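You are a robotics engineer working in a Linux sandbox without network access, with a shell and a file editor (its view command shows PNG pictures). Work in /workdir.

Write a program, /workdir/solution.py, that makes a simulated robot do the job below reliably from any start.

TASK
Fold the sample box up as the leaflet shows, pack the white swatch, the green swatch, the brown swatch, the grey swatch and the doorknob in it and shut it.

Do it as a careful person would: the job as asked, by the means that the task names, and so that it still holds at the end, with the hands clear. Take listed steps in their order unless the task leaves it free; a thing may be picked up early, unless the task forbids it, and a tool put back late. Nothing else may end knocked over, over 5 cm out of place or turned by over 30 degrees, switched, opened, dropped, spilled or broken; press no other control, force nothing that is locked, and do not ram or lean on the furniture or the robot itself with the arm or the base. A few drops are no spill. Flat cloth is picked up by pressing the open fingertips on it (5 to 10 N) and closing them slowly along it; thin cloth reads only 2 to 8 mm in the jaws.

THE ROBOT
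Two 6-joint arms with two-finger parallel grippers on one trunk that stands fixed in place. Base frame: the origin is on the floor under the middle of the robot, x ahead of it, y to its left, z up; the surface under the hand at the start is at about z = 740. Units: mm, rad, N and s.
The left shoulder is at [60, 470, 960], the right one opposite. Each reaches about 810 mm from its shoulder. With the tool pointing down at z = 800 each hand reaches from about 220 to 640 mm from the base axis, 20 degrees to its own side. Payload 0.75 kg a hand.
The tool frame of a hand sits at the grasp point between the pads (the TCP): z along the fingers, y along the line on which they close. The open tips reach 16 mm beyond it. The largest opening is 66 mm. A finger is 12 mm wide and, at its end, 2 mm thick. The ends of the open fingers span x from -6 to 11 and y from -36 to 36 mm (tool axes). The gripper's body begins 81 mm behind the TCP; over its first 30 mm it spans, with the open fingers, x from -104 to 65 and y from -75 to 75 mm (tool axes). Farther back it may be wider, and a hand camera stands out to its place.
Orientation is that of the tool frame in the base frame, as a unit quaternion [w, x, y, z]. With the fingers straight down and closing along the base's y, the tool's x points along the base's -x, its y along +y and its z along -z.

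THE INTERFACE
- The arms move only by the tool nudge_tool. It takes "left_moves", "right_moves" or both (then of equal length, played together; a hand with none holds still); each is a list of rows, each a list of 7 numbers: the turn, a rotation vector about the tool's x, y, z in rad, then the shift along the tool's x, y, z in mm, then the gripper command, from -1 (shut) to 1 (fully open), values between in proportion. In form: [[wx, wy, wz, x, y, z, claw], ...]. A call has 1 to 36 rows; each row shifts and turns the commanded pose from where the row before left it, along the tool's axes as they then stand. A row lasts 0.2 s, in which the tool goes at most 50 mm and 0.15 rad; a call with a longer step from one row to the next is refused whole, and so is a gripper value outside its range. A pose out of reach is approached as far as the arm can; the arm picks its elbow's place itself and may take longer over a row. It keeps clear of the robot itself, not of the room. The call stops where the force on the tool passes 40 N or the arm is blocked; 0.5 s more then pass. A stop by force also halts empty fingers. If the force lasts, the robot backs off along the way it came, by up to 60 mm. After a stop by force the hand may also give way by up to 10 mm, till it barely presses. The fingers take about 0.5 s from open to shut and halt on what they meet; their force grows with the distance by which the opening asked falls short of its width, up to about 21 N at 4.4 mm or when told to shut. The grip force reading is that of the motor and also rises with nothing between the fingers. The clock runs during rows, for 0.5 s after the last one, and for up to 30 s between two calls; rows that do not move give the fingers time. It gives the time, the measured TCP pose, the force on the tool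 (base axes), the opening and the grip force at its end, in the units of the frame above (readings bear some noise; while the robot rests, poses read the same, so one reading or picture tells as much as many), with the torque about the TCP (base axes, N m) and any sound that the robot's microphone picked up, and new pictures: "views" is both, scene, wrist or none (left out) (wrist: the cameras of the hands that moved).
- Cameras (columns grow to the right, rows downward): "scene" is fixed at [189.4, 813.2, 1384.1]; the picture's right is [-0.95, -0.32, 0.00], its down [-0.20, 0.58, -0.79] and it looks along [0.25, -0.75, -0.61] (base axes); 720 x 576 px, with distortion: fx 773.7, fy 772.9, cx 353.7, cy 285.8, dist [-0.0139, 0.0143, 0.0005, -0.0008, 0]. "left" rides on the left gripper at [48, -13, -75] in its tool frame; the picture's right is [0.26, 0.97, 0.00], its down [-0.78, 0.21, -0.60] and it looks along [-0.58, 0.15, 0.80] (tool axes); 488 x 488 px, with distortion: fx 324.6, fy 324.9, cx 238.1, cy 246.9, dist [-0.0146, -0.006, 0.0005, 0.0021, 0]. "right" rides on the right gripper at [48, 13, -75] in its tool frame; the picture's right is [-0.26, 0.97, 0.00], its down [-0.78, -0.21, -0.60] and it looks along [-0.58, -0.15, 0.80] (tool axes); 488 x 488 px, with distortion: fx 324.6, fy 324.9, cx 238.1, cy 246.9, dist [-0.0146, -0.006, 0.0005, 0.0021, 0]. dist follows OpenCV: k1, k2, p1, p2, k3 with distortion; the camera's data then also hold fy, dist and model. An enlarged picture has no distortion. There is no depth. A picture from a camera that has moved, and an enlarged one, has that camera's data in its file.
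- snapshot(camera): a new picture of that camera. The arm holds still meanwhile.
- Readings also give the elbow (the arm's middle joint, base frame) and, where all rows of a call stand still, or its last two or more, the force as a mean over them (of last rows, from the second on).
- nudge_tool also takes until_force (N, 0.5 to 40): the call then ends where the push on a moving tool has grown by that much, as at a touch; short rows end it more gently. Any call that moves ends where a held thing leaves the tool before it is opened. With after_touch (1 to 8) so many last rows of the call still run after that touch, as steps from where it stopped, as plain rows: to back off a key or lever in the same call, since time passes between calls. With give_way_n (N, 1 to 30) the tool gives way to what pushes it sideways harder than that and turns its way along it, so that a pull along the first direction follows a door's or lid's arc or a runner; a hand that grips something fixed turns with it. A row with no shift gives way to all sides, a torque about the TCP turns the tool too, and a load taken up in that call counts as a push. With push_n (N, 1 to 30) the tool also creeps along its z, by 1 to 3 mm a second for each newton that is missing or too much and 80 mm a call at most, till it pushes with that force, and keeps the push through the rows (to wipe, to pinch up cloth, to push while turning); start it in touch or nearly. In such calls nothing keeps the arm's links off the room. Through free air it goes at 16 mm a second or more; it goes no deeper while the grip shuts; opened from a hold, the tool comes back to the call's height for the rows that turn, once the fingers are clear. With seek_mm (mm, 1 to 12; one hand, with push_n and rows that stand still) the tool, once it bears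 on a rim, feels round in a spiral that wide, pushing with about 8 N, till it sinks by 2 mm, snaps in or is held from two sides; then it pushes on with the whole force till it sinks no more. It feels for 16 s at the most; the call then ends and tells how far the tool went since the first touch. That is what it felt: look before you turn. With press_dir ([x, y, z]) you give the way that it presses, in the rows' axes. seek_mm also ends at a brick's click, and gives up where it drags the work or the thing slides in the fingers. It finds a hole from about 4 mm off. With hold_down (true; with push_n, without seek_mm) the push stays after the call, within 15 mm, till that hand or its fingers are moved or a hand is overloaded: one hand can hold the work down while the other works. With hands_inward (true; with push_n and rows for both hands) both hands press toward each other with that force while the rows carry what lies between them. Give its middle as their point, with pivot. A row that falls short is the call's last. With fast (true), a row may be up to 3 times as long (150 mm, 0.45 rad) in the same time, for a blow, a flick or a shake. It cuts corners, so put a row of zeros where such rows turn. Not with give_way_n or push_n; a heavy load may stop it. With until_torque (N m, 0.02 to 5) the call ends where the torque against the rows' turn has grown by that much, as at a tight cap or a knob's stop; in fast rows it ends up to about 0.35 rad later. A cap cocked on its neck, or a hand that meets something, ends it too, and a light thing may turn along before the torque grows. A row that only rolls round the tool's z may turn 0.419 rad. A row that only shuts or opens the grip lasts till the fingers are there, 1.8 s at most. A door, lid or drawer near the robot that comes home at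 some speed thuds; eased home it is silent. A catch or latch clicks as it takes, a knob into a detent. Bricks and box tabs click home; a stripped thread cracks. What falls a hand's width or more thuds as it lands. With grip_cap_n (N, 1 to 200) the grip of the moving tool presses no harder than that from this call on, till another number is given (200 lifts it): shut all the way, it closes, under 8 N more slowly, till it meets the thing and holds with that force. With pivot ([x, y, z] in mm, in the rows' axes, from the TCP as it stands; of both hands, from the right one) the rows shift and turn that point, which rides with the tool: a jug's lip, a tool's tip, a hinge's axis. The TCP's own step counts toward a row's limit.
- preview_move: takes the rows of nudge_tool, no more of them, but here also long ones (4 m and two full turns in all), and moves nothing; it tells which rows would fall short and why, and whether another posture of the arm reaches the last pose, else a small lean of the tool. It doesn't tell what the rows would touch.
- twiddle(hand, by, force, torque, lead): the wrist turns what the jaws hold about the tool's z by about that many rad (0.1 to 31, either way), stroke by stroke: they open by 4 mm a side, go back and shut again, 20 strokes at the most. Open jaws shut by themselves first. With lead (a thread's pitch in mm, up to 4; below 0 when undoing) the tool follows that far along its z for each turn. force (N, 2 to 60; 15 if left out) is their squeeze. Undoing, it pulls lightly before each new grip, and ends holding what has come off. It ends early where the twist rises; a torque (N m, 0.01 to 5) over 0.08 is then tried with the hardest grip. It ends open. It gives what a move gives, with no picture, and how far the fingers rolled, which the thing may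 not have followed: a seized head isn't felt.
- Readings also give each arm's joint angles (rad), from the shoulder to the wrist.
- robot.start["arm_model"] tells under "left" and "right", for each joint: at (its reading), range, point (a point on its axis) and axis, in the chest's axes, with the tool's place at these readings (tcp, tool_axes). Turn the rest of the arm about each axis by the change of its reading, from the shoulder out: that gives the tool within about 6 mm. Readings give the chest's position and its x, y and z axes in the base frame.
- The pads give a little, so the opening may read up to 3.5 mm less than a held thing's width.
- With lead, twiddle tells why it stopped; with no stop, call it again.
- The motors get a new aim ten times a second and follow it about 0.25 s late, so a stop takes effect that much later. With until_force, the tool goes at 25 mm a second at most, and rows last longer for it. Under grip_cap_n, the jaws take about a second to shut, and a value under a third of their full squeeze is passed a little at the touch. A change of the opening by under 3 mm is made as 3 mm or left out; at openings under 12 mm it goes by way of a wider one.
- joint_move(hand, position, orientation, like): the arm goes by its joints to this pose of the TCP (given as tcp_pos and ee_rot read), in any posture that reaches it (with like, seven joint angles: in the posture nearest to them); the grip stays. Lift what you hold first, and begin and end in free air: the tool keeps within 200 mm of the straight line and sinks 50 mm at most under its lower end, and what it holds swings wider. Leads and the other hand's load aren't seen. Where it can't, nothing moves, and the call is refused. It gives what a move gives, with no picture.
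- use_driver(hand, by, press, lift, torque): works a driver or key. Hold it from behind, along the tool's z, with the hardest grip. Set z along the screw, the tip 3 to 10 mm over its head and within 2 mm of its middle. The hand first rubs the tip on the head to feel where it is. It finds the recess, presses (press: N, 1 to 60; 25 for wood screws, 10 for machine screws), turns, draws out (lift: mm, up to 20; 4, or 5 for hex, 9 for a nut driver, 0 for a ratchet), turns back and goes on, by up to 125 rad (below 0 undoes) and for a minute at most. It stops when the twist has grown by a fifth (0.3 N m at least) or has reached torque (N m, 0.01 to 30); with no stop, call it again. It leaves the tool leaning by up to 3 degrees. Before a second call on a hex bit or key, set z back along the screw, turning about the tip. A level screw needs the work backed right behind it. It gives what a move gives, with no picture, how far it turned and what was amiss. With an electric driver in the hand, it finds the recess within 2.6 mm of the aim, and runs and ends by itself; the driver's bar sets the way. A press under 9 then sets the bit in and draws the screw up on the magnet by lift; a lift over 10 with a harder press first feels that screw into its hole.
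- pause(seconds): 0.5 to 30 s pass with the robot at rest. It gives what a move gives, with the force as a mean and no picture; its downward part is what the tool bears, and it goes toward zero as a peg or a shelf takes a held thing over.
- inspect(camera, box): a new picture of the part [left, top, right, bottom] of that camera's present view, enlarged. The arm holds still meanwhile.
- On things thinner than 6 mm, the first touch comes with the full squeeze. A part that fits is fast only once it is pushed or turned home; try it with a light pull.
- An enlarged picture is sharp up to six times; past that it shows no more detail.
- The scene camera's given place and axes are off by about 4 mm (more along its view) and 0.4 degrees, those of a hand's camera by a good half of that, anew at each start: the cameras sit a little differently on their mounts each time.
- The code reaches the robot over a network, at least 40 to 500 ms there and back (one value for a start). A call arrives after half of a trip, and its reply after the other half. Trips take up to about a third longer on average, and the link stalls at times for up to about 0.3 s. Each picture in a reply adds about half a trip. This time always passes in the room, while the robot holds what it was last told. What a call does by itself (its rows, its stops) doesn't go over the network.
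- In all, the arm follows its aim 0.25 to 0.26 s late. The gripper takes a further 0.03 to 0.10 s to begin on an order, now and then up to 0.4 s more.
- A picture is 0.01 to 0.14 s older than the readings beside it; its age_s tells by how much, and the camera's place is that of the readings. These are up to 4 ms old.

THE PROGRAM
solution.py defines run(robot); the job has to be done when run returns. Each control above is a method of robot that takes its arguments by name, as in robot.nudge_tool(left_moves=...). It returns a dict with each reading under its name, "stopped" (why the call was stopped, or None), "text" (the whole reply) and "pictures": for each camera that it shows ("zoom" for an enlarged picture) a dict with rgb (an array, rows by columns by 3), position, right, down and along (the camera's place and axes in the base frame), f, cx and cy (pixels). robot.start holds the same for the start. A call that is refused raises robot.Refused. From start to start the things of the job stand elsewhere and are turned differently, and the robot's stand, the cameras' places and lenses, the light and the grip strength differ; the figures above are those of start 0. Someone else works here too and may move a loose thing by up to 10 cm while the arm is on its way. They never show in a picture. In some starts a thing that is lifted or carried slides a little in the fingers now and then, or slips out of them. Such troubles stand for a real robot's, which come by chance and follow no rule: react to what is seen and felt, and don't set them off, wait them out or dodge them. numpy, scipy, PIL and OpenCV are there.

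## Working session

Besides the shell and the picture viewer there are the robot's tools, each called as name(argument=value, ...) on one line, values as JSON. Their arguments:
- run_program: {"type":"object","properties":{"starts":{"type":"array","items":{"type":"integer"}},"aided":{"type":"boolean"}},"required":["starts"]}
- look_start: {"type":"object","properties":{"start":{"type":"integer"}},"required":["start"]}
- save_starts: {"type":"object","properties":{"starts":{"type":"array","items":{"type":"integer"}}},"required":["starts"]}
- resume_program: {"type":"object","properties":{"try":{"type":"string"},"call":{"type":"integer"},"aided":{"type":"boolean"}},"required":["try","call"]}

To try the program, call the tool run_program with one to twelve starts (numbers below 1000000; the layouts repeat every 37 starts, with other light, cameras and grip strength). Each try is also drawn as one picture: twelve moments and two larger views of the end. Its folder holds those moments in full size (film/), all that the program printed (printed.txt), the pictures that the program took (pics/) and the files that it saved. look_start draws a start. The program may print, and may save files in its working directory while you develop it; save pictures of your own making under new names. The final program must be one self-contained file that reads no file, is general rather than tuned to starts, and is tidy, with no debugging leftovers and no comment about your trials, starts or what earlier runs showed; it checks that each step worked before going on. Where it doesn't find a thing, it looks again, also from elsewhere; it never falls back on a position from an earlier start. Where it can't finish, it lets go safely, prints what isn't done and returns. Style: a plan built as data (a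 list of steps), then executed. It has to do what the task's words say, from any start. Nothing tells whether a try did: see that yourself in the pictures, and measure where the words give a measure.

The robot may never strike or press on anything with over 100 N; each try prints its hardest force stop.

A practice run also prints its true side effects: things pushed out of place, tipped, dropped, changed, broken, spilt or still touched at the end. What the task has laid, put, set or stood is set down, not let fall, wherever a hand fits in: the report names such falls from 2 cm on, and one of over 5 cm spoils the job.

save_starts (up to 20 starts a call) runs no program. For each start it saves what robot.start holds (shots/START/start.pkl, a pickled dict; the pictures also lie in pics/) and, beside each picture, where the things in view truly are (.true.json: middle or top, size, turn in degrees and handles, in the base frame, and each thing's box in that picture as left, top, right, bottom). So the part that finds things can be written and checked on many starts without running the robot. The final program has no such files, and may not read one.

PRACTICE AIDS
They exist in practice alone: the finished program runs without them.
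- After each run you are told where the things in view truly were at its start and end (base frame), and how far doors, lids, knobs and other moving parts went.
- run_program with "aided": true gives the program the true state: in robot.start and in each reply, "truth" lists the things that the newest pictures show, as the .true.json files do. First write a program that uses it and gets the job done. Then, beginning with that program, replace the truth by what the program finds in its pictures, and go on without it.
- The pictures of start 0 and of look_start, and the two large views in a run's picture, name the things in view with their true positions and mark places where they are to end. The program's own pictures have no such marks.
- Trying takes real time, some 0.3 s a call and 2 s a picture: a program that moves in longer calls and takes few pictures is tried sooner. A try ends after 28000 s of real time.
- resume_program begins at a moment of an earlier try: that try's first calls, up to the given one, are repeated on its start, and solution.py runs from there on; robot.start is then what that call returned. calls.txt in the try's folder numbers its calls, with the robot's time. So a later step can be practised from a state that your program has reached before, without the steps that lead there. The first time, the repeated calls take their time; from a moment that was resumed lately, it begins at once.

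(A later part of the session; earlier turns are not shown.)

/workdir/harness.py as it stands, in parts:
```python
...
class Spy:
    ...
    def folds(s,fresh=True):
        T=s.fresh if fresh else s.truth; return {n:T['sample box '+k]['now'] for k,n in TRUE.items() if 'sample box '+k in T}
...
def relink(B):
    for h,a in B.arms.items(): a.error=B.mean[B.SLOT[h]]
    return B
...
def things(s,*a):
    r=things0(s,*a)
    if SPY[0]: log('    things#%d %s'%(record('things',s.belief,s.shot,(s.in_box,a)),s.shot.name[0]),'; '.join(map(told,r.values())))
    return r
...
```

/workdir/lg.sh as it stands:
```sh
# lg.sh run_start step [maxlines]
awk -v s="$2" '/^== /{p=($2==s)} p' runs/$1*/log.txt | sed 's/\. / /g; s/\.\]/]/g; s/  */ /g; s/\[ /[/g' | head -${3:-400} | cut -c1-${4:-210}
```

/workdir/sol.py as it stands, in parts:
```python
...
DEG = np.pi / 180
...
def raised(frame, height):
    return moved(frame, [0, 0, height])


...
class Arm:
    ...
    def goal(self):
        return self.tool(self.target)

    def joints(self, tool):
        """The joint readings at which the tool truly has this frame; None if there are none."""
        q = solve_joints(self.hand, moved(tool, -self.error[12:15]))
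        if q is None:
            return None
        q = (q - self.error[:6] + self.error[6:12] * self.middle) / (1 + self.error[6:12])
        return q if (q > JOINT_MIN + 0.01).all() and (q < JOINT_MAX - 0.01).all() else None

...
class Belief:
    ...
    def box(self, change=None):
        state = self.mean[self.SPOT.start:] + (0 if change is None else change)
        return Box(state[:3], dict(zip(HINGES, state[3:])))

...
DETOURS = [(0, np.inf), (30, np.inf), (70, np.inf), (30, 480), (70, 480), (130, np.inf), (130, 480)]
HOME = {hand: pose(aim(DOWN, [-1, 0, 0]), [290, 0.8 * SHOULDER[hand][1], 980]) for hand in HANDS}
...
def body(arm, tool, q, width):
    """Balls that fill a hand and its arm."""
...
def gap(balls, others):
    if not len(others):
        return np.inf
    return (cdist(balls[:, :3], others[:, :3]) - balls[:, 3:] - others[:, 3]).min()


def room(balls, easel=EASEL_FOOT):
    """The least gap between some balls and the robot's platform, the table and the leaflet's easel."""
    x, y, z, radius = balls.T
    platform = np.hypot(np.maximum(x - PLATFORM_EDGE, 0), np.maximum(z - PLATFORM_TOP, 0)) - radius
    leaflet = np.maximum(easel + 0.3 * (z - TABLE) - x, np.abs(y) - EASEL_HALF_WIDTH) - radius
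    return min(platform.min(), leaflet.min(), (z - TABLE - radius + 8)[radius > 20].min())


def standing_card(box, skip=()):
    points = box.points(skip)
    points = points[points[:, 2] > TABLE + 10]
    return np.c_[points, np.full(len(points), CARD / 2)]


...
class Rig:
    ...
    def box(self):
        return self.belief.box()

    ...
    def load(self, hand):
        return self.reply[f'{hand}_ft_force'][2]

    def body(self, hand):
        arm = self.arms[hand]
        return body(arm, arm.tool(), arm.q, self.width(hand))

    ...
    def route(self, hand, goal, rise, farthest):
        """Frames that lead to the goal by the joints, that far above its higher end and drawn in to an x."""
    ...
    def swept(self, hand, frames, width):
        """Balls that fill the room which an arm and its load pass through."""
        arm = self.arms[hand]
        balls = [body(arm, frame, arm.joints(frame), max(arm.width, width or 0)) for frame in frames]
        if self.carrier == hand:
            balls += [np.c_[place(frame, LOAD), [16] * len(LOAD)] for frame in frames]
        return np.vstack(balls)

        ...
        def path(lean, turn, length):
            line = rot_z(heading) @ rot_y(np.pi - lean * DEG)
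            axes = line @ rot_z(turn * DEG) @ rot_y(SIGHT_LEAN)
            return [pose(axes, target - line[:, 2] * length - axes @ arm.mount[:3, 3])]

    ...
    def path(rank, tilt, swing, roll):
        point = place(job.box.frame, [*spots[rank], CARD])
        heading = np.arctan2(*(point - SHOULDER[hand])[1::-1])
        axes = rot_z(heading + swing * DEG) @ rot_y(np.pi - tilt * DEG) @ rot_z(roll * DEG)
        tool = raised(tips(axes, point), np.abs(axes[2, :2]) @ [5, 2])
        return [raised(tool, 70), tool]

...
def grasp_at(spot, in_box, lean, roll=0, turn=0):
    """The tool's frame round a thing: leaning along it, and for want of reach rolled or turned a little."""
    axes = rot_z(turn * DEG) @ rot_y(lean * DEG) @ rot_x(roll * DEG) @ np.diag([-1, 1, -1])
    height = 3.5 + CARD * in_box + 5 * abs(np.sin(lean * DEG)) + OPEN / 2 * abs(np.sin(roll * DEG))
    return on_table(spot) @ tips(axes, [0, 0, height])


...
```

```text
truly, at the start (base frame, mm): sample box middle [403.0, 48.0, 741.0], turned 162.0 degrees; white swatch middle [587.0, 275.0, 749.0], turned 50.0 degrees; sample box inside top [402.0, 47.0, 743.0], turned 162.0 degrees; green swatch middle [374.0, 354.0, 749.0], turned -99.0 degrees; brown swatch middle [550.0, 411.0, 749.0], turned 48.0 degrees; grey swatch middle [320.0, -428.0, 749.0], turned -66.0 degrees; doorknob middle [465.0, -490.0, 751.0], turned -36.0 degrees; sample box lid middle [333.0, -170.0, 741.0], turned to 0.0 degrees (shut 90.0, open 0.0); sample box left lid wing middle [448.0, -210.0, 741.0], turned to 0.0 degrees (shut 90.0, open 0.0); sample box back wall middle [367.0, -63.0, 741.0], turned to -0.0 degrees (shut 90.0, open 0.0); sample box lid flap middle [300.0, -273.0, 741.0], turned to 0.0 degrees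 (shut 90.0, open 0.0); sample box left back ear middle [493.0, -103.0, 741.0], turned to 0.0 degrees (shut 90.0, open 0.0); sample box right lid wing middle [216.0, -136.0, 741.0], turned to 0.0 degrees (shut 90.0, open 0.0); sample box right back ear middle [241.0, -23.0, 741.0], turned to 0.0 degrees (shut 90.0, open 0.0); sample box right front ear middle [313.0, 200.0, 741.0], turned to -0.0 degrees (shut 90.0, open 0.0); sample box right side middle [277.0, 89.0, 741.0], turned to 0.0 degrees (shut 90.0, open 0.0)
truly, at the end (base frame, mm): sample box right back ear middle [317.0, -104.0, 767.0], turned to 89.6 degrees (shut 90.0, open 0.0); sample box back wall middle [396.0, -108.0, 767.0], turned to 89.8 degrees (shut 90.0, open 0.0); sample box right front ear middle [321.0, 73.0, 767.0], turned to 89.6 degrees (shut 90.0, open 0.0); sample box wall top middle [399.0, 72.0, 793.0], turned to 89.6 degrees (shut 90.0, open 0.0); sample box front wall middle [399.0, 75.0, 767.0], turned to 89.4 degrees (shut 90.0, open 0.0); sample box lid flap middle [398.0, 65.0, 772.0], turned to 90.1 degrees (shut 90.0, open 0.0); sample box right lid wing middle [297.0, -16.0, 773.0], turned to 96.1 degrees (shut 90.0, open 0.0); sample box lid middle [397.0, -22.0, 793.0], turned to 90.0 degrees (shut 90.0, open 0.0); sample box right side middle [290.0, -15.0, 767.0], turned to 89.2 degrees (shut 90.0, open 0.0)
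truly, parts that move: sample box lid turns from 90 (shut) to 0 (open) degrees: 0 at the start, -0.7 to 90 on the way, 90 at the end; sample box left lid wing turns from 90 (shut) to 0 (open) degrees: 0 at the start, 0 to 162.4 on the way, 95 at the end; sample box back wall turns from 90 (shut) to 0 (open) degrees: -0 at the start, -0.8 to 90.5 on the way, 89.8 at the end; sample box lid flap turns from 90 (shut) to 0 (open) degrees: 0 at the start, 0 to 124.4 on the way, 90.1 at the end; sample box left back ear turns from 90 (shut) to 0 (open) degrees: 0 at the start, 0 to 154.7 on the way, 89.6 at the end; sample box right lid wing turns from 90 (shut) to 0 (open) degrees: 0 at the start, 0 to 163.6 on the way, 96.1 at the end; sample box right back ear turns from 90 (shut) to 0 (open) degrees: 0 at the start, -1.2 to 154.3 on the way, 89.6 at the end; sample box right front ear turns from 90 (shut) to 0 (open) degrees: -0 at the start, -1.2 to 132.4 on the way, 89.6 at the end
Trying to raise the far side wall: the far side does not stay up.
The box is folded, packed and shut.

start 186: the program ran to its end; ended at 1470 s after 722 calls; force stops 0; side effects: none; picture: runs/083_start186/film.png
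truly, at the start (base frame, mm): sample box middle [373.0, 27.0, 741.0], turned -171.0 degrees; white swatch middle [303.0, 282.0, 749.0], turned 144.0 degrees; sample box inside top [373.0, 25.0, 743.0], turned -171.0 degrees; green swatch middle [437.0, 416.0, 749.0], turned -50.0 degrees; brown swatch middle [547.0, 311.0, 749.0], turned 49.0 degrees; grey swatch middle [302.0, -406.0, 749.0], turned 27.0 degrees; doorknob middle [594.0, -301.0, 751.0], turned -175.0 degrees; sample box wall top middle [350.0, 171.0, 741.0], turned to -0.0 degrees (shut 90.0, open 0.0); sample box front wall middle [354.0, 143.0, 741.0], turned to -0.0 degrees (shut 90.0, open 0.0); sample box inner wall middle [345.0, 199.0, 741.0], turned to -0.0 degrees (shut 90.0, open 0.0); sample box left front ear middle [484.0, 164.0, 741.0], turned to -0.0 degrees (shut 90.0, open 0.0); sample box left side middle [504.0, 48.0, 741.0], turned to 0.0 degrees (shut 90.0, open 0.0); sample box right back ear middle [262.0, -110.0, 741.0], turned to 0.0 degrees (shut 90.0, open 0.0); sample box right side middle [243.0, 6.0, 741.0], turned to 0.0 degrees (shut 90.0, open 0.0); sample box back wall middle [392.0, -89.0, 741.0], turned to -0.0 degrees (shut 90.0, open 0.0); sample box right lid wing middle [291.0, -222.0, 741.0], turned to 0.0 degrees (shut 90.0, open 0.0)
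truly, at the end (base frame, mm): sample box middle [397.0, -13.0, 741.0], turned -180.0 degrees; sample box right back ear middle [319.0, -101.0, 767.0], turned to 90.2 degrees (shut 90.0, open 0.0); sample box back wall middle [398.0, -105.0, 767.0], turned to 87.6 degrees (shut 90.0, open 0.0); sample box wall top middle [397.0, 76.0, 793.0], turned to 90.0 degrees (shut 90.0, open 0.0); sample box front wall middle [397.0, 79.0, 767.0], turned to 89.4 degrees (shut 90.0, open 0.0); sample box lid flap middle [397.0, 68.0, 774.0], turned to 88.1 degrees (shut 90.0, open 0.0); sample box inner wall middle [397.0, 72.0, 767.0], turned to 89.2 degrees (shut 90.0, open 0.0); sample box right lid wing middle [298.0, -16.0, 774.0], turned to 96.3 degrees (shut 90.0, open 0.0); sample box lid middle [397.0, -20.0, 794.0], turned to 91.5 degrees (shut 90.0, open 0.0); sample box right side middle [291.0, -13.0, 767.0], turned to 89.2 degrees (shut 90.0, open 0.0)
truly, parts that move: sample box wall top turns from 90 (shut) to 0 (open) degrees: -0 at the start, -0.1 to 105.8 on the way, 90 at the end; sample box front wall turns from 90 (shut) to 0 (open) degrees: -0 at the start, -0 to 90.7 on the way, 89.4 at the end; sample box inner wall turns from 90 (shut) to 0 (open) degrees: -0 at the start, -0.2 to 109.5 on the way, 89.2 at the end; sample box left front ear turns from 90 (shut) to 0 (open) degrees: -0 at the start, -0.9 to 133 on the way, 89.6 at the end; sample box left side turns from 90 (shut) to 0 (open) degrees: 0 at the start, 0 to 131 on the way, 89.2 at the end; sample box right back ear turns from 90 (shut) to 0 (open) degrees: 0 at the start, -1.1 to 154.6 on the way, 90.2 at the end; sample box right side turns from 90 (shut) to 0 (open) degrees: 0 at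 the start, 0 to 134.8 on the way, 89.2 at the end; sample box back wall turns from 90 (shut) to 0 (open) degrees: -0 at the start, -1.1 to 90.5 on the way, 87.6 at the end
The box is folded, packed and shut.

start 187: the program ran to its end; ended at 1492 s after 711 calls; force stops 0; side effects: none; picture: runs/083_start187/film.png
truly, at the start (base frame, mm): sample box middle [413.0, 85.0, 741.0], turned -173.0 degrees; white swatch middle [330.0, 341.0, 749.0], turned -82.0 degrees; sample box inside top [413.0, 84.0, 743.0], turned -173.0 degrees; green swatch middle [427.0, 389.0, 749.0], turned -132.0 degrees; brown swatch middle [647.0, 309.0, 749.0], turned 96.0 degrees; grey swatch middle [330.0, -444.0, 749.0], turned -169.0 degrees; doorknob middle [355.0, -336.0, 751.0], turned -91.0 degrees; sample box inner wall middle [393.0, 259.0, 741.0], turned to -0.0 degrees (shut 90.0, open 0.0); sample box wall top middle [396.0, 230.0, 741.0], turned to -0.0 degrees (shut 90.0, open 0.0); sample box front wall middle [400.0, 202.0, 741.0], turned to -0.0 degrees (shut 90.0, open 0.0); sample box right lid wing middle [319.0, -160.0, 741.0], turned to 0.0 degrees (shut 90.0, open 0.0); sample box right back ear middle [295.0, -46.0, 741.0], turned to 0.0 degrees (shut 90.0, open 0.0); sample box right front ear middle [268.0, 187.0, 741.0], turned to -0.0 degrees (shut 90.0, open 0.0); sample box lid middle [439.0, -143.0, 741.0], turned to 0.0 degrees (shut 90.0, open 0.0); sample box back wall middle [427.0, -31.0, 741.0], turned to -0.0 degrees (shut 90.0, open 0.0); sample box left front ear middle [531.0, 217.0, 741.0], turned to -0.0 degrees (shut 90.0, open 0.0)
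truly, at the end (base frame, mm): sample box middle [397.0, -11.0, 741.0], turned 180.0 degrees; sample box right back ear middle [319.0, -99.0, 767.0], turned to 90.3 degrees (shut 90.0, open 0.0); sample box back wall middle [397.0, -104.0, 767.0], turned to 87.5 degrees (shut 90.0, open 0.0); sample box wall top middle [398.0, 78.0, 793.0], turned to 90.1 degrees (shut 90.0, open 0.0); sample box front wall middle [398.0, 81.0, 767.0], turned to 89.4 degrees (shut 90.0, open 0.0); sample box lid flap middle [398.0, 69.0, 777.0], turned to 88.6 degrees (shut 90.0, open 0.0); sample box right lid wing middle [298.0, -14.0, 775.0], turned to 96.4 degrees (shut 90.0, open 0.0); sample box lid middle [397.0, -18.0, 795.0], turned to 90.7 degrees (shut 90.0, open 0.0); sample box right side middle [291.0, -11.0, 767.0], turned to 89.3 degrees (shut 90.0, open 0.0)
truly, parts that move: sample box inner wall turns from 90 (shut) to 0 (open) degrees: -0 at the start, -1.3 to 109.3 on the way, 89.1 at the end; sample box wall top turns from 90 (shut) to 0 (open) degrees: -0 at the start, -0.1 to 110.7 on the way, 90.1 at the end; sample box front wall turns from 90 (shut) to 0 (open) degrees: -0 at the start, -2.1 to 90.7 on the way, 89.4 at the end; sample box right lid wing turns from 90 (shut) to 0 (open) degrees: 0 at the start, 0 to 165.8 on the way, 96.4 at the end; sample box right back ear turns from 90 (shut) to 0 (open) degrees: 0 at the start, -4.1 to 155.5 on the way, 90.3 at the end; sample box right front ear turns from 90 (shut) to 0 (open) degrees: -0 at the start, -4.1 to 131.9 on the way, 89.6 at the end; sample box lid turns from 90 (shut) to 0 (open) degrees: 0 at the start, -0.7 to 90.7 on the way, 90.7 at the end; sample box back wall turns from 90 (shut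) to 0 (open) degrees: -0 at the start, -0.3 to 90.5 on the way, 87.5 at the end
Trying to see that the doorknob is out of the way: the doorknob is not where it was.
The box is folded, packed and shut.
```

```bash
cd /workdir; sed -n '/^== 6/,$p' runs/083_start167/log.txt | head -24 | cut -c1-220; for s in 181 183; do echo; echo == $s; grep -B5 -A3 '!!! Try' runs/083_start$s/log.txt | sed 's/ box(.*LF=[0-9]*//' | cut -c1-230; done
```

```text
== 6 raise the first side wall t189 c89 box(392,41,2,t0) 
   choice choose_crease:1555<cost:1577 l (72, 0, -1) c23
   choice choose_crease:1555<cost:1577 l (-60, -6, -1) c11
   choice choose_crease:1555<cost:1577 l (72, 0, -1) c23
   choice choose_crease:1555<cost:1577 l (-60, -6, -1) c11
   choice choose_crease:1555<crease_flap:1560 l (-60, -6, -1) c11
   steer:1112<travel:1118 l c90 tip[128.  56.  48.] e[-3.  1. -3.] w65.9 f[-15.  11.   1.]  
    see#36 l ok n29 w0 [ 3.3 -0.9 -0.7] 
   set_astride:1487<stroke:1504 l c92 tip[132.  58.  15.] e[2. 3. 0.] w65.9 f[-10.   8.   3.]  
   land:1021<set_astride:1488 l c93 tip[133.  55.  23.] e[3. 0. 7.] w65.9 f[ 2. -2. -2.]  
   land:1022<set_astride:1488 l c93 tip[133.  55.  23.] e[3. 0. 7.] w65.9 f[ 2. -2. -2.]  
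!!! Trying to raise the first side wall: the left arm cannot follow its path. schedule:397<move:987<land:1022<set_astride:1488<stroke:1504<crease_flap:1569<first_side:1583<carry_out:2376 c93
   let_go:1249<carry_out:2381 l c94 tip[137.  55.  23.] e[ 3. -0. -1.] w65.9 f[-16.   9.   2.]  
   let_go:1250<carry_out:2381 l c95 tip[139.  63.  72.] e[  1.   1. -11.] w65.9 f[ 5. -2. -4.]  
   let_go:1252<carry_out:2381 l c95 tip[139.  63.  72.] e[  1.   1. -11.] w65.9 f[ 5. -2. -4.]  
   steer:1112<travel:1118 l c96 tip[-100.  338.  225.] e[ 2. -1.  0.] w65.9 f[ 4. -3.  2.]  
   steer:1112<travel:1118 r c97 tip[-118. -413.  223.] e[ 0.  0. -1.] w65.9 f[6. 2. 2.]  
    see#37 s none n39 w1 [ 3.3 -0.9 -0.7] 
   choice view:1171<survey:1191 l (10, 0, 320) c0
   steer:1112<travel:1118 l c99 tip[ -7.  86. 251.] e[-0.  1.  1.] w65.9 f[-9.  9. -4.]  
    see#38 l ok n106 w0 [ 2.7 -0.9 -0.8] 
   choice view:1171<survey:1191 r (10, 0, 320) c1
   steer:1112<make_room:1131 l c101 tip[-102.  336.  222.] e[-1. -2. -2.] w65.9 f[ 6. -3.  3.]  
   steer:1112<travel:1118 r c102 tip[ -10. -147.  250.] e[-2. -1. -0.] w65.9 f[-11. -10.  -5.]  

== 181
   steer:1112<travel:1118 l c323 tip[-31.  74. 193.] e[-0.  2. -1.] w65.8 f[ 2. -1.  5.] box(411,-13,1,t0) nS=78 fS=76 nFE=77 nBE=91 fBE=90 T=8 I=3 
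    see#72 l none n29 w0 [-5.9  2.2  0.7] I -0/3~0
   choice view:1171<check:1219 l (20, 60, 340) c4
   steer:1112<travel:1118 l c325 tip[-41.  48. 261.] e[-0. -1. -2.] w65.8 f[-6. 13. -6.] box(411,-13,1,t0) nS=78 fS=76 nFE=77 fFE=78 nBE=91 fBE=90 T=8 I=3 
    see#73 l ok n52 w0 [-5.2  1.9  0.6] I -0/3~0
!!! Trying to prise up the inner wall: the left arm has no free way. steer:1111<travel:1118<approach:1234<prise_top:1606<carry_out:2376 c326
   let_go:1249<carry_out:2381 r c327 tip[ 17. 124.  11.] e[2. 2. 7.] w0.0 f[ 6.  7. -6.]  
   let_go:1250<carry_out:2381 r c328 tip[ 7. 85. 53.] e[1. 1. 4.] w0.0 f[ 6.  9. -6.]  
   let_go:1252<carry_out:2381 r c329 tip[  7.  84. 113.] e[ 1. -1.  4.] w0.0 f[-1.  0. -6.]  
--
   carry:2174<pack:2284 l c658 tip[  1. 407.  62.] e[-2.  1.  3.] w65.8 f[3. 0. 3.] brown(399,395,749 y-180.0 t0)
    confirm#126 l brown s0.22 d[-8.3  1.6] y0
   carry:2178<pack:2284 l c660 tip[ -2. 405.  17.] e[ 4. -1. 13.] w66.0 f[-2.  2. 33.]  brown(444,436,749 y178.0 t0)
   ! stop: stopped in row 2 (left hand): the force on the tool passed its limit at 48 N (the readings are from after the 
   carry:2179<pack:2284 l c662 tip[  2. 413.  18.] e[0. 0. 0.] w29.9 f[-1. -1.  4.] brown(449,426,749 y179.0 t0)
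!!! Trying to pack the brown swatch: the left hand met something hard. move:1008<carry:2179<pack:2284<carry_out:2376 c662
   let_go:1249<carry_out:2381 l c663 tip[  5. 416.  19.] e[3. 3. 1.] w49.7 f[-3.  0.  0.]  brown(449,429,749 y178.0 t0)
   let_go:1250<carry_out:2381 l c664 tip[ 14. 417.  78.] e[3. 4. 1.] w49.7 f[-1. -0. -6.] brown(449,429,749 y178.0 t0)
   let_go:1252<carry_out:2381 l c665 tip[ 15. 415. 139.] e[4. 3. 2.] w49.7 f[-1.  2. -6.]  brown(449,429,749 y178.0 t0)

== 183
    confirm#120 r grey  s0.16 d[-7.9 -1.8] y1
   carry:2178<pack:2284 r c638 tip[   2. -462.    4.] e[-0. -0.  1.] w65.9 f[ 2. -2.  4.]  grey (416,-473,749 y0.0 t0)
   carry:2179<pack:2284 r c639 tip[   2. -462.    4.] e[-0. -0.  0.] w48.8 f[3. 0. 5.]  grey (416,-473,749 y0.0 t0)
   carry:2186<pack:2284 r c640 tip[   2. -462.   39.] e[0. 0. 0.] w48.8 f[ 0.  0. -6.]  grey (416,-473,783 y0.0 t0)
   steer:1112<make_room:1131 l c641 tip[-116.  388.  224.] e[-0. -1. -1.] w65.9 f[ 6. -4.  1.] grey (417,-473,784 y0.0 t0)
!!! Trying to pack the grey swatch: the right arm has no free way. steer:1111<travel:1118<carry:2188<pack:2284<carry_out:2376 c641
   steer:1112<travel:1118 r c642 tip[   3. -462.   44.] e[1. 0. 1.] w48.8 f[ 2. -1. -6.]  grey (417,-473,789 y0.0 t0)
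   let_go:1240<carry_out:2381 r c643 tip[   2. -461.    4.] e[-1.  1.  1.] w48.8 f[ 1. -2.  5.]  grey (415,-473,749 y0.0 t0)
   let_go:1249<carry_out:2381 r c644 tip[   2. -461.    5.] e[-0.  1.  1.] w65.8 f[ 8. -1. -5.] grey (414,-472,749 y0.0 t0)
```

```bash
cd /workdir && python3 strokes.py 083 2>&1 | grep '185' | head -40 | cut -c1-220
```

```text
083_start185 
```

```bash
cd /workdir && sed -n '/^== 23/,/^== 24/p' runs/083_start183/log.txt | sed 's/ box(.*LF=[0-9]*//' | grep -i 'carry grey\|!!!\|==\|see#' | cut -c1-200; ls runs/083_start183/state | tail -5; echo; sed -n '/^== 8/,/^== 9/p' runs/083_start185/log.txt | grep 'choice\|wait\|see#\|!!!\|==' | cut -c1-170 | head -60
```

```text
== 23 pack the grey swatch t1264 c633
   carry grey swatch right (0, 0, 0, 0) [456. -53. 270.]
!!! Trying to pack the grey swatch: the right arm has no free way. steer:1111<travel:1118<carry:2188<pack:2284<carry_out:2376 c641
    see#121 s ok n71 w1 [-1.3  1.  -0.4] nBE 95/90~9 T 87/90~10 L 2/-0~3
    see#122 l ok n103 w1 [-4.  -0.3  0. ] T 87/90~10 L 3/-0~3
    see#123 r ok n98 w1 [-3.7 -1.   0.2] nBE 94/90~9 T 86/90~10 B 32/36~2 L 4/-0~2
   carry grey swatch right (0, 0, 0, 0) [455. -54. 270.]
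    see#129 r ok n21 w1 [-3.9 -1.5 -0. ] nBE 94/90~9 T 86/90~10 B 32/36~2 L 4/-0~2
== 24 pack the doorknob t1326 c671
21_1207.0_434.3.pkl
22_1234.0_364.9.pkl
23_1264.2_372.3.pkl
24_1326.2_292.1.pkl
25_1364.5_290.7.pkl

== 8 raise the far side wall t276 c132 box(422,73,-1,t0) nS=78
   choice slide:1346<bring_box:1379 l (0, 'near side', 0, 0, 1) c0
    see#40 l ok n77 w0 [1.4 0.3 0.4] 
    see#41 l ok n76 w0 [0.8 2.8 0.3] 
   choice choose_crease:1555<crease_flap:1560 l (-20, 0, -1) c1
    see#42 l ok n41 w0 [1.8 4.8 0.1] 
   wait 3 c150 w45.5 65.9 
    see#43 l ok n32 w0 [2.2 4.6 0.9] nS 80/77~2
   wait 3 c162 w49.6 65.9 
    see#44 l ok n31 w0 [2.1 3.5 0.1] nS 80/77~3
   wait 3 c174 w47.7 65.9 
    see#45 l ok n30 w0 [2.4 3.5 0.5] nS 80/77~3
   wait 3 c186 w48.8 65.9 
    see#46 l ok n29 w0 [0.2 4.7 0.6] nS 80/77~4 fS 9/1~4
   wait 3 c197 w47.7 65.9 
    see#47 l ok n34 w0 [0.1 6.2 0.7] nS 80/77~4 fS 4/2~3
   wait 3 c209 w58.1 65.9 
    see#48 l ok n31 w0 [0.8 6.6 1. ] nS 80/77~4 fS 9/6~4
   wait 3 c220 w54.0 65.9 box(371,112,18,t0) nS=77 fS=55
    see#49 l ok n31 w0 [0.9 7.6 0. ] nS 80/77~5
   wait 1 c233 w17.8 65.9 box(365,110,18,t0) nS=77 fS=119
    see#50 l ok n39 w0 [1.4 8.4 0.5] nS 80/77~5
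   wait 5 c245 w27.4 65.9 
    see#51 l ok n42 w0 [1.3 8.6 0.5] nS 80/77~5
!!! Trying to raise the far side wall: the far side does not stay up. crease_flap:1570<carry_out:2376 c249
    see#52 s ok n209 w0 [-3.5  1.7  1.3] nS 81/77~1
   choice view:1171<survey:1191 l (10, 0, 320) c0
    see#53 l ok n124 w0 [0.1 2.3 1.1] nS 80/77~1
   choice view:1171<survey:1191 r (20, 0, 320) c1
    see#54 r ok n81 w0 [-0.4  1.4  1. ] 
   choice slide:1346<bring_box:1379 l (0, 'far side', -40, 0, 1) c1
    see#55 l ok n42 w0 [0.3 2.  0.5] nS 80/77~1
    see#56 l ok n31 w0 [2.8 2.9 0.8] nS 80/77~2
   choice choose_crease:1555<crease_flap:1560 l (0, 0, -1) c0
    see#57 l ok n42 w0 [3.3 2.2 0.6] nS 80/77~2
== 9 turn in the far front ear t548 c270 box(397,121,14,t0) nS=77 fS=73
```

```bash
cd /workdir && sed -n '/^== 8/,/^== 9/p' runs/083_start185/log.txt | sed -n '12,100p' | grep -v 'leave\|see#' | sed 's/ nS=7[0-9]//; s/set_astride/sa/g' | cut -c1-140 | head -64; python3 strokes.py 083 | cut -c1-250 | head -40
```

```text
   sa:1487<stroke:1504 l c142 tip[129.  17.  14.] e[-1. -3. -1.] w65.9 f[-13.   8.   3.]  
   land:1021<sa:1488 l c143 tip[129.  19.  15.] e[-2. -1. -1.] w65.9 f[ 5. -6. -5.]  
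   land:1022<sa:1488 l c144 tip[130.  19.   3.] e[-0. -1.  1.] w65.5 f[-10.   6.   8.]  
   press:1018<land:1023 l c145 tip[131.  19.   2.] e[ 0.  0. -0.] w65.1 f[-4.  4. 15.]  
   press:1018<land:1025 l c146 tip[131.  19.   2.] e[ 0.  0. -0.] w65.1 f[ 0.  0. 23.]  
   rock:1475<sa:1489 l c147 tip[131.  19.   3.] e[-0. -0.  1.] w65.9 f[ 6. -2. 17.]  
   stroke:1519<crease_flap:1569 l c148 tip[130.  19.   2.] e[ 2. -0.  0.] w55.5 f[-6.  5. 20.]  
   stroke:1523<crease_flap:1569 l c149 tip[122.  20.  10.] e[-4.  1. -2.] w45.9 f[ 7. -2. 22.] box(394,122,14,t0) 
   wait 3 c150 w45.5 65.9 
   stroke:1531<crease_flap:1569 l c151 tip[129.  19.   5.] e[ 2. -0.  0.] w65.5 f[-8.  6. 12.] box(391,121,14,t0) 
   sa:1487<stroke:1504 l c154 tip[129.  18.  13.] e[-1. -2. -1.] w65.5 f[-12.   7.   3.]  
   land:1021<sa:1488 l c155 tip[132.  17.  17.] e[ 1. -3.  1.] w65.5 f[ 5. -2. -5.]  
   land:1022<sa:1488 l c156 tip[129.  20.   3.] e[-2. -0.  2.] w65.1 f[-5.  3.  8.]  
   press:1018<land:1023 l c157 tip[129.  20.   3.] e[-0.  0. -0.] w65.5 f[ 2. -0. 13.]  
   press:1018<land:1025 l c158 tip[129.  20.   2.] e[ 0. -0. -0.] w65.1 f[ 4. -1. 22.]  
   rock:1475<sa:1489 l c159 tip[129.  20.   3.] e[-0.  0.  0.] w65.5 f[10. -5. 15.]  
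   stroke:1519<crease_flap:1569 l c160 tip[131.  20.   2.] e[5. 0. 0.] w51.8 f[ 8. -4. 17.]  
   stroke:1523<crease_flap:1569 l c161 tip[125.  22.  10.] e[ 1.  2. -2.] w49.6 f[12. -4. 18.] box(388,120,15,t0) 
   wait 3 c162 w49.6 65.9 
   stroke:1531<crease_flap:1569 l c163 tip[129.  22.   4.] e[0. 2. 0.] w65.9 f[-7.  7. 11.] box(384,119,16,t0) 
   sa:1487<stroke:1504 l c166 tip[131.  19.  13.] e[ 1. -1. -1.] w65.9 f[-11.   7.   3.]  
   land:1021<sa:1488 l c167 tip[132.  18.  17.] e[ 1. -2.  1.] w65.9 f[12. -8. -5.]  
   land:1022<sa:1488 l c168 tip[129.  21.   3.] e[-2.  1.  2.] w65.9 f[-4.  3.  6.]  
   press:1018<land:1023 l c169 tip[129.  21.   3.] e[-0.  0. -0.] w65.9 f[ 0.  0. 11.]  
   press:1018<land:1025 l c170 tip[129.  21.   2.] e[ 0.  0. -0.] w65.9 f[-2.  1. 19.]  
   rock:1475<sa:1489 l c171 tip[129.  21.   3.] e[-0.  0.  1.] w65.9 f[ 7. -5. 15.]  
   stroke:1519<crease_flap:1569 l c172 tip[131.  21.   2.] e[ 5. -0.  1.] w51.4 f[ 1.  1. 16.]  
   stroke:1523<crease_flap:1569 l c173 tip[125.  23.  10.] e[-0.  2. -2.] w48.1 f[12. -5. 16.] box(379,117,17,t0) 
   wait 3 c174 w47.7 65.9 
   stroke:1531<crease_flap:1569 l c175 tip[129.  23.   4.] e[ 0.  1. -0.] w65.9 f[-8.  6. 12.] box(375,116,17,t0) 
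   sa:1487<stroke:1504 l c178 tip[128.  21.  13.] e[-2.  1. -0.] w65.9 f[-12.   7.   2.]  
   land:1021<sa:1488 l c179 tip[130.  19.  20.] e[-1. -1.  3.] w65.9 f[ 7. -4. -5.]  
   land:1022<sa:1488 l c180 tip[128.  21.   3.] e[-2.  1.  2.] w65.1 f[-13.   7.  11.]  
   press:1018<land:1023 l c181 tip[128.  21.   3.] e[ 0.  0. -0.] w65.1 f[-3.  2. 16.]  
   press:1018<land:1025 l c182 tip[128.  21.   3.] e[ 0. -0. -0.] w65.1 f[-8.  4. 23.]  
   rock:1475<sa:1489 l c183 tip[129.  21.   3.] e[1. 0. 0.] w65.9 f[ 4. -2. 19.]  
   stroke:1519<crease_flap:1569 l c184 tip[127.  21.   2.] e[ 0. -0. -0.] w59.6 f[-3.  3. 22.]  
   stroke:1523<crease_flap:1569 l c185 tip[122.  21.  11.] e[-3.  0. -1.] w51.4 f[ 6. -2. 22.]  
   wait 3 c186 w48.8 65.9 
   stroke:1531<crease_flap:1569 l c187 tip[127.  21.   5.] e[ 2. -0.  0.] w65.5 f[-5.  6. 13.] box(374,115,17,t0) 
   sa:1487<stroke:1504 l c190 tip[130.  17.  21.] e[-1. -3. -1.] w65.9 f[-10.   6.   2.]  
   land:1021<sa:1488 l c191 tip[129.  18.  14.] e[-2. -2. -2.] w65.9 f[ 0. -1.  2.]  
   land:1022<sa:1488 l c192 tip[129.  19.   3.] e[-1. -1.  2.] w65.9 f[-0.  0.  5.]  
   press:1018<land:1023 l c193 tip[129.  19.   3.] e[ 0. -0. -0.] w65.9 f[ 0.  1. 13.]  
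   press:1018<land:1025 l c194 tip[129.  19.   3.] e[ 0.  0. -0.] w65.9 f[ 2.  0. 20.]  
   stroke:1519<crease_flap:1569 l c195 tip[128.  19.   3.] e[ 1. -0. -0.] w62.5 f[ 8. -4. 13.]  
   stroke:1523<crease_flap:1569 l c196 tip[114.  19.  20.] e[-3.  0. -2.] w48.1 f[-0.  4. 29.]  
   wait 3 c197 w47.7 65.9 
   stroke:1531<crease_flap:1569 l c198 tip[128.  19.   5.] e[ 2. -0.  0.] w65.5 f[-5.  3. 10.]  
   sa:1487<stroke:1504 l c201 tip[132.  19.  18.] e[ 1. -1. -0.] w65.9 f[-8.  5.  3.]  
   land:1021<sa:1488 l c202 tip[131.  20.  15.] e[ 0. -0. -2.] w65.9 f[-2.  1.  2.]  
   land:1022<sa:1488 l c203 tip[129.  21.   3.] e[-2.  1.  2.] w65.5 f[ 2. -0.  6.]  
   press:1018<land:1023 l c204 tip[129.  21.   3.] e[-0.  0. -0.] w65.5 f[ 5. -2. 12.]  
   press:1018<land:1025 l c205 tip[130.  21.   2.] e[ 0.  0. -0.] w65.5 f[-4.  3. 22.]  
   rock:1475<sa:1489 l c206 tip[129.  21.   3.] e[-0.  0.  1.] w65.9 f[ 7. -3. 15.]  
   stroke:1519<crease_flap:1569 l c207 tip[129.  21.   2.] e[ 2.  0. -0.] w59.2 f[ 5. -2. 17.]  
   stroke:1523<crease_flap:1569 l c208 tip[126.  22.  11.] e[1. 1. 0.] w58.1 f[13. -3. 18.] box(373,113,17,t0) fS=19 
   wait 3 c209 w58.1 65.9 
   stroke:1531<crease_flap:1569 l c210 tip[129.  21.   4.] e[-1.  0. -0.] w65.9 f[-9.  6. 13.] box(371,113,18,t0) fS=6 
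   sa:1487<stroke:1504 l c213 tip[129.  19.  23.] e[-2. -1.  1.] w65.9 f[-11.   6.   3.]  
   land:1021<sa:1488 l c214 tip[130.  20.  16.] e[-1. -0.  0.] w65.9 f[-1.  2.  2.]  
   land:1022<sa:1488 l c215 tip[128.  20.   3.] e[-2.  0.  2.] w65.9 f[-6.  4.  6.] box(372,113,17,t0) fS=6 
   press:1018<land:1023 l c216 tip[128.  20.   3.] e[-0.  0. -0.] w65.9 f[ 6. -3. 12.]  
   press:1018<land:1025 l c217 tip[128.  20.   2.] e[ 0.  0. -0.] w65.9 f[ 5. -3. 20.]  
083_start167 
   nS/fS l(-60,-6,-1): !!the left arm cannot fo
   nS/fS l(-60,-6,-1): !!the left arm cannot fo
   nS/fS l(-60,-6,-1): !!the left arm cannot fo
   nS/fS l(-60,-6,-1): !!the left arm cannot fo
   nS/fS l(-60,-6,-1): !!the left arm cannot fo !!raise the first side w
083_start170 
   nS/fS l(72,0,-1): [w54>52 e-2,0 23>7] [w56>52 e1,-0 56>29] [w59>17 e-0,-1 121>66]
   nS l(72,0,-1): [w62>26 e-2,-0 134>77]
   fS l(-40,0,-1): [w57>56 e-0,1 23>8] [w59>53 e0,-0 56>29] [w61>17 e-2,-1 122>67] [w66>29 e5,1 130>76]
   T/I l(-15,0,1): [w57>23 e-0,-2 108+13>58+5]
   fW r(250,0,1): [w50>48 e-1,-1 22>7] [w60>53 e-4,-1 56>29] [w60>22 e-5,-0 124>68] [w57>11 e3,-1 163>96]
   nW r(-250,0,1): [w50>48 e-0,-0 22>8] [w58>52 e1,-0 56>29] [w58>18 e1,0 127>70] [w51>9 e-1,0 166>98]
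   LF r(15,0,-1): [w52>50 e-0,0 24>8] [w58>51 e-0,1 57>29] [w61>20 e-0,0 126>69]
083_start173 
   nS/fS l(72,0,-1): [w55>54 e-1,-0 23>7] [w58>54 e0,-1 56>29] [w58>15 e0,-1 122>68]
   nS l(72,0,-1): [w59>27 e-1,-1 134>79]
   fS l(-20,0,-1): [w60>47 e-7,1 3>3] [w51>50 e1,2 19>5] [w61>55 e-2,1 54>28] [w59>42 e12,1 72>38] [w59>19 e-4,1 126>69] [w58>27 e3,1 132>77]
   T/I l(-15,0,1): [w57>24 e-1,0 110+9>60]
   fW r(250,0,1): [w53>51 e-2,-1 23>8] [w58>51 e-3,-1 58>30] [w60>21 e-3,1 125>69] [w52>12 e3,-0 163>96]
   nW r(-250,0,1): [w54>50 e-2,-0 22>8] [w58>52 e1,0 56>29] [w58>18 e0,0 126>69] [w51>9 e-2,0 165>97]
   LF r(15,0,-1): [w49>46 e1,-4 21>7] [w58>52 e-0,1 56>29] [w59>21 e-0,2 125>69]
083_start179 
   nS/fS l(-60,0,-1): [w57>55 e-2,2 22>7] [w59>53 e-3,3 55>28] [w61>17 e-1,-0 120>65] [w61>28 e6,2 128>74]
   nS l(72,0,-1): [w55>54 e-2,-0 22>7] [w57>53 e0,-1 56>28] [w59>14 e0,-0 124>68] [w60>27 e-3,-0 134>77]
   T/I l(-15,0,1): [w57>23 e-0,-0 103+18>56+10]
   fW r(250,0,1): [w52>50 e-0,-1 23>8] [w58>52 e-2,0 58>30] [w60>22 e-5,0 123>68] [w56>11 e3,-1 160>94]
   nW r(-250,0,1): [w56>43 e3,0 0>0] [w51>49 e-4,0 24>8] [w58>52 e0,0 57>29] [w58>20 e0,1 124>69] [w52>10 e-1,1 163>96]
   LF r(15,0,-1): [w51>49 e1,-4 23>8] [w58>51 e0,-0 57>30] [w59>20 e1,1 125>69]
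083_start180 
   nS/fS r(60,12,1): [w58>57 e-1,-2 23>7] [w58>53 e-1,-1 56>29] [w58>43 e13,-0 82>46] [w59>24 e-3,1 126>70] [w59>27 e1,-1 137>81]
   nS l(72,0,-1): [w61>59 e0,-0 24>8] [w58>53 e0,-0 58>30] [w58>16 e-0,-0 123>68] [w60>27 e-3,-1 134>78]
   T/I l(-15,0,1): [w59>28 e0,-9 107+18>58+8]
   fW r(250,0,1): [w54>52 e-3,-2 22>8] [w58>52 e-2,-0 57>30] [w59>43 e-2,1 85>47] [w59>24 e-4,0 129>72] [w55>12 e3,1 161>95]
   nW r(-250,0,1): [w50>49 e-4,0 23>8] [w57>50 e0,-0 56>29] [w59>21 e-1,-0 123>68] [w53>10 e-3,0 163>96]
   LF r(15,0,-1): [w54>52 e0,-3 24>8] [w58>52 e-0,1 58>30] [w59>20 e0,2 126>68]
083_start181 
   nS/fS l(-60,0,-1): [w49>48 e0,2 20>6] [w57>52 e-2,0 55>28] [w60>43 e10,-0 82>46] [w58>24 e-4,-1 125>68] [w58>27 e3,0 131>76]
   nS l(72,0,-1): [w52>49 e-4,1 22>7] [w58>54 e0,1 56>29] [w60>16 e0,1 124>67] [w58>26 e-3,1 135>78]
   T/I l(-15,0,1): [w56>23 e0,-1 109+13>60+5]
```

```bash
cd /workdir && cat > /tmp/r.py <<'E'
import sys; sys.path.insert(0,'/workdir')
import pickle, harness
from harness import *
d=pickle.load(open('runs/083_start183/state/23_1264.2_372.3.pkl','rb')); job=d['job']; relink(job.belief)
print({k:round(v) for k,v in job.box.folds.items()}, job.box.spot)
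name='grey swatch'; t=job.things[name]; print(t)
arm=job.arms['right']; tool=grasp_at(t.spot,False,0); arm.q=arm.target=arm.joints(raised(tool,35)); arm.width=0
l=job.arms['left']; l.q=l.target=l.joints(HOME['left']); job.carrier='right'; job.reply['right_width']=49
down=grasp_at(np.array([456,-53,270*DEG]),True,0); goal=raised(down,68)
card=standing_card(job.box); other=job.body('left')
def gaps(fr):
    b=job.swept('right',fr,None); return np.array([room(b),gap(b,card),gap(b,other)])
print('ends',gaps([arm.goal(),goal]))
for det in DETOURS+[(130,400),(170,480),(170,np.inf),(170,420)]:
    r=job.route('right',goal,*det); print(det, None if r is None else (gaps(r).round(), np.array([f[:3,3] for f in r])[::3].round().tolist()))
E
python3 /tmp/r.py
```

```text
{'front': 90, 'top': 87, 'inner': 90, 'back': 32, 'lid': 3, 'tuck': 68, 'near side': 89, 'near front ear': 90, 'near back ear': 95, 'near wing': 96, 'far side': 90, 'far front ear': 90, 'far back ear': 93, 'far wing': 96} [404.  -12.6   0. ]
Thing(name='grey swatch', spot=array([ 406.6, -475.3,    0. ]), score=np.float64(0.16048005296892687), in_box=False)
ends [ 82.   22.5 350.2]
(0, inf) (array([ 66., -16., 350.]), [[434.0, -452.0, 797.0], [487.0, -367.0, 805.0], [510.0, -265.0, 814.0], [500.0, -158.0, 822.0], [456.0, -57.0, 830.0]])
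(30, inf) (array([ 82., -13., 348.]), [[410.0, -475.0, 860.0], [471.0, -397.0, 868.0], [505.0, -300.0, 871.0], [507.0, -194.0, 869.0], [474.0, -89.0, 863.0]])
(70, inf) (array([ 82., -14., 341.]), [[410.0, -475.0, 900.0], [472.0, -397.0, 911.0], [507.0, -300.0, 915.0], [508.0, -193.0, 913.0], [475.0, -89.0, 904.0]])
(30, 480) (array([ 82., -13., 348.]), [[410.0, -475.0, 860.0], [471.0, -397.0, 868.0], [505.0, -300.0, 871.0], [507.0, -194.0, 869.0], [474.0, -89.0, 863.0]])
(70, 480) (array([ 82., -14., 341.]), [[410.0, -475.0, 900.0], [472.0, -397.0, 911.0], [507.0, -300.0, 915.0], [508.0, -193.0, 913.0], [475.0, -89.0, 904.0]])
(130, inf) (array([ 82., -11., 350.]), [[410.0, -475.0, 960.0], [469.0, -398.0, 949.0], [502.0, -302.0, 925.0], [505.0, -195.0, 890.0], [474.0, -90.0, 846.0]])
(130, 480) (array([ 82., -11., 350.]), [[410.0, -475.0, 960.0], [469.0, -398.0, 949.0], [502.0, -302.0, 925.0], [505.0, -195.0, 890.0], [474.0, -90.0, 846.0]])
(130, 400) (array([ 82.,  23., 309.]), [[400.0, -475.0, 960.0], [444.0, -401.0, 970.0], [468.0, -312.0, 975.0], [465.0, -215.0, 973.0], [435.0, -118.0, 967.0], [456.0, -57.0, 830.0]])
(170, 480) (array([ 82.,   1., 350.]), [[410.0, -475.0, 1000.0], [469.0, -398.0, 981.0], [502.0, -301.0, 949.0], [505.0, -195.0, 904.0], [474.0, -89.0, 850.0]])
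(170, inf) (array([ 82.,   1., 350.]), [[410.0, -475.0, 1000.0], [469.0, -398.0, 981.0], [502.0, -301.0, 949.0], [505.0, -195.0, 904.0], [474.0, -89.0, 850.0]])
(170, 420) (array([ 82.,  23., 317.]), [[410.0, -475.0, 1000.0], [460.0, -401.0, 1015.0], [487.0, -311.0, 1021.0], [486.0, -212.0, 1019.0], [456.0, -116.0, 1010.0], [456.0, -57.0, 830.0]])
```

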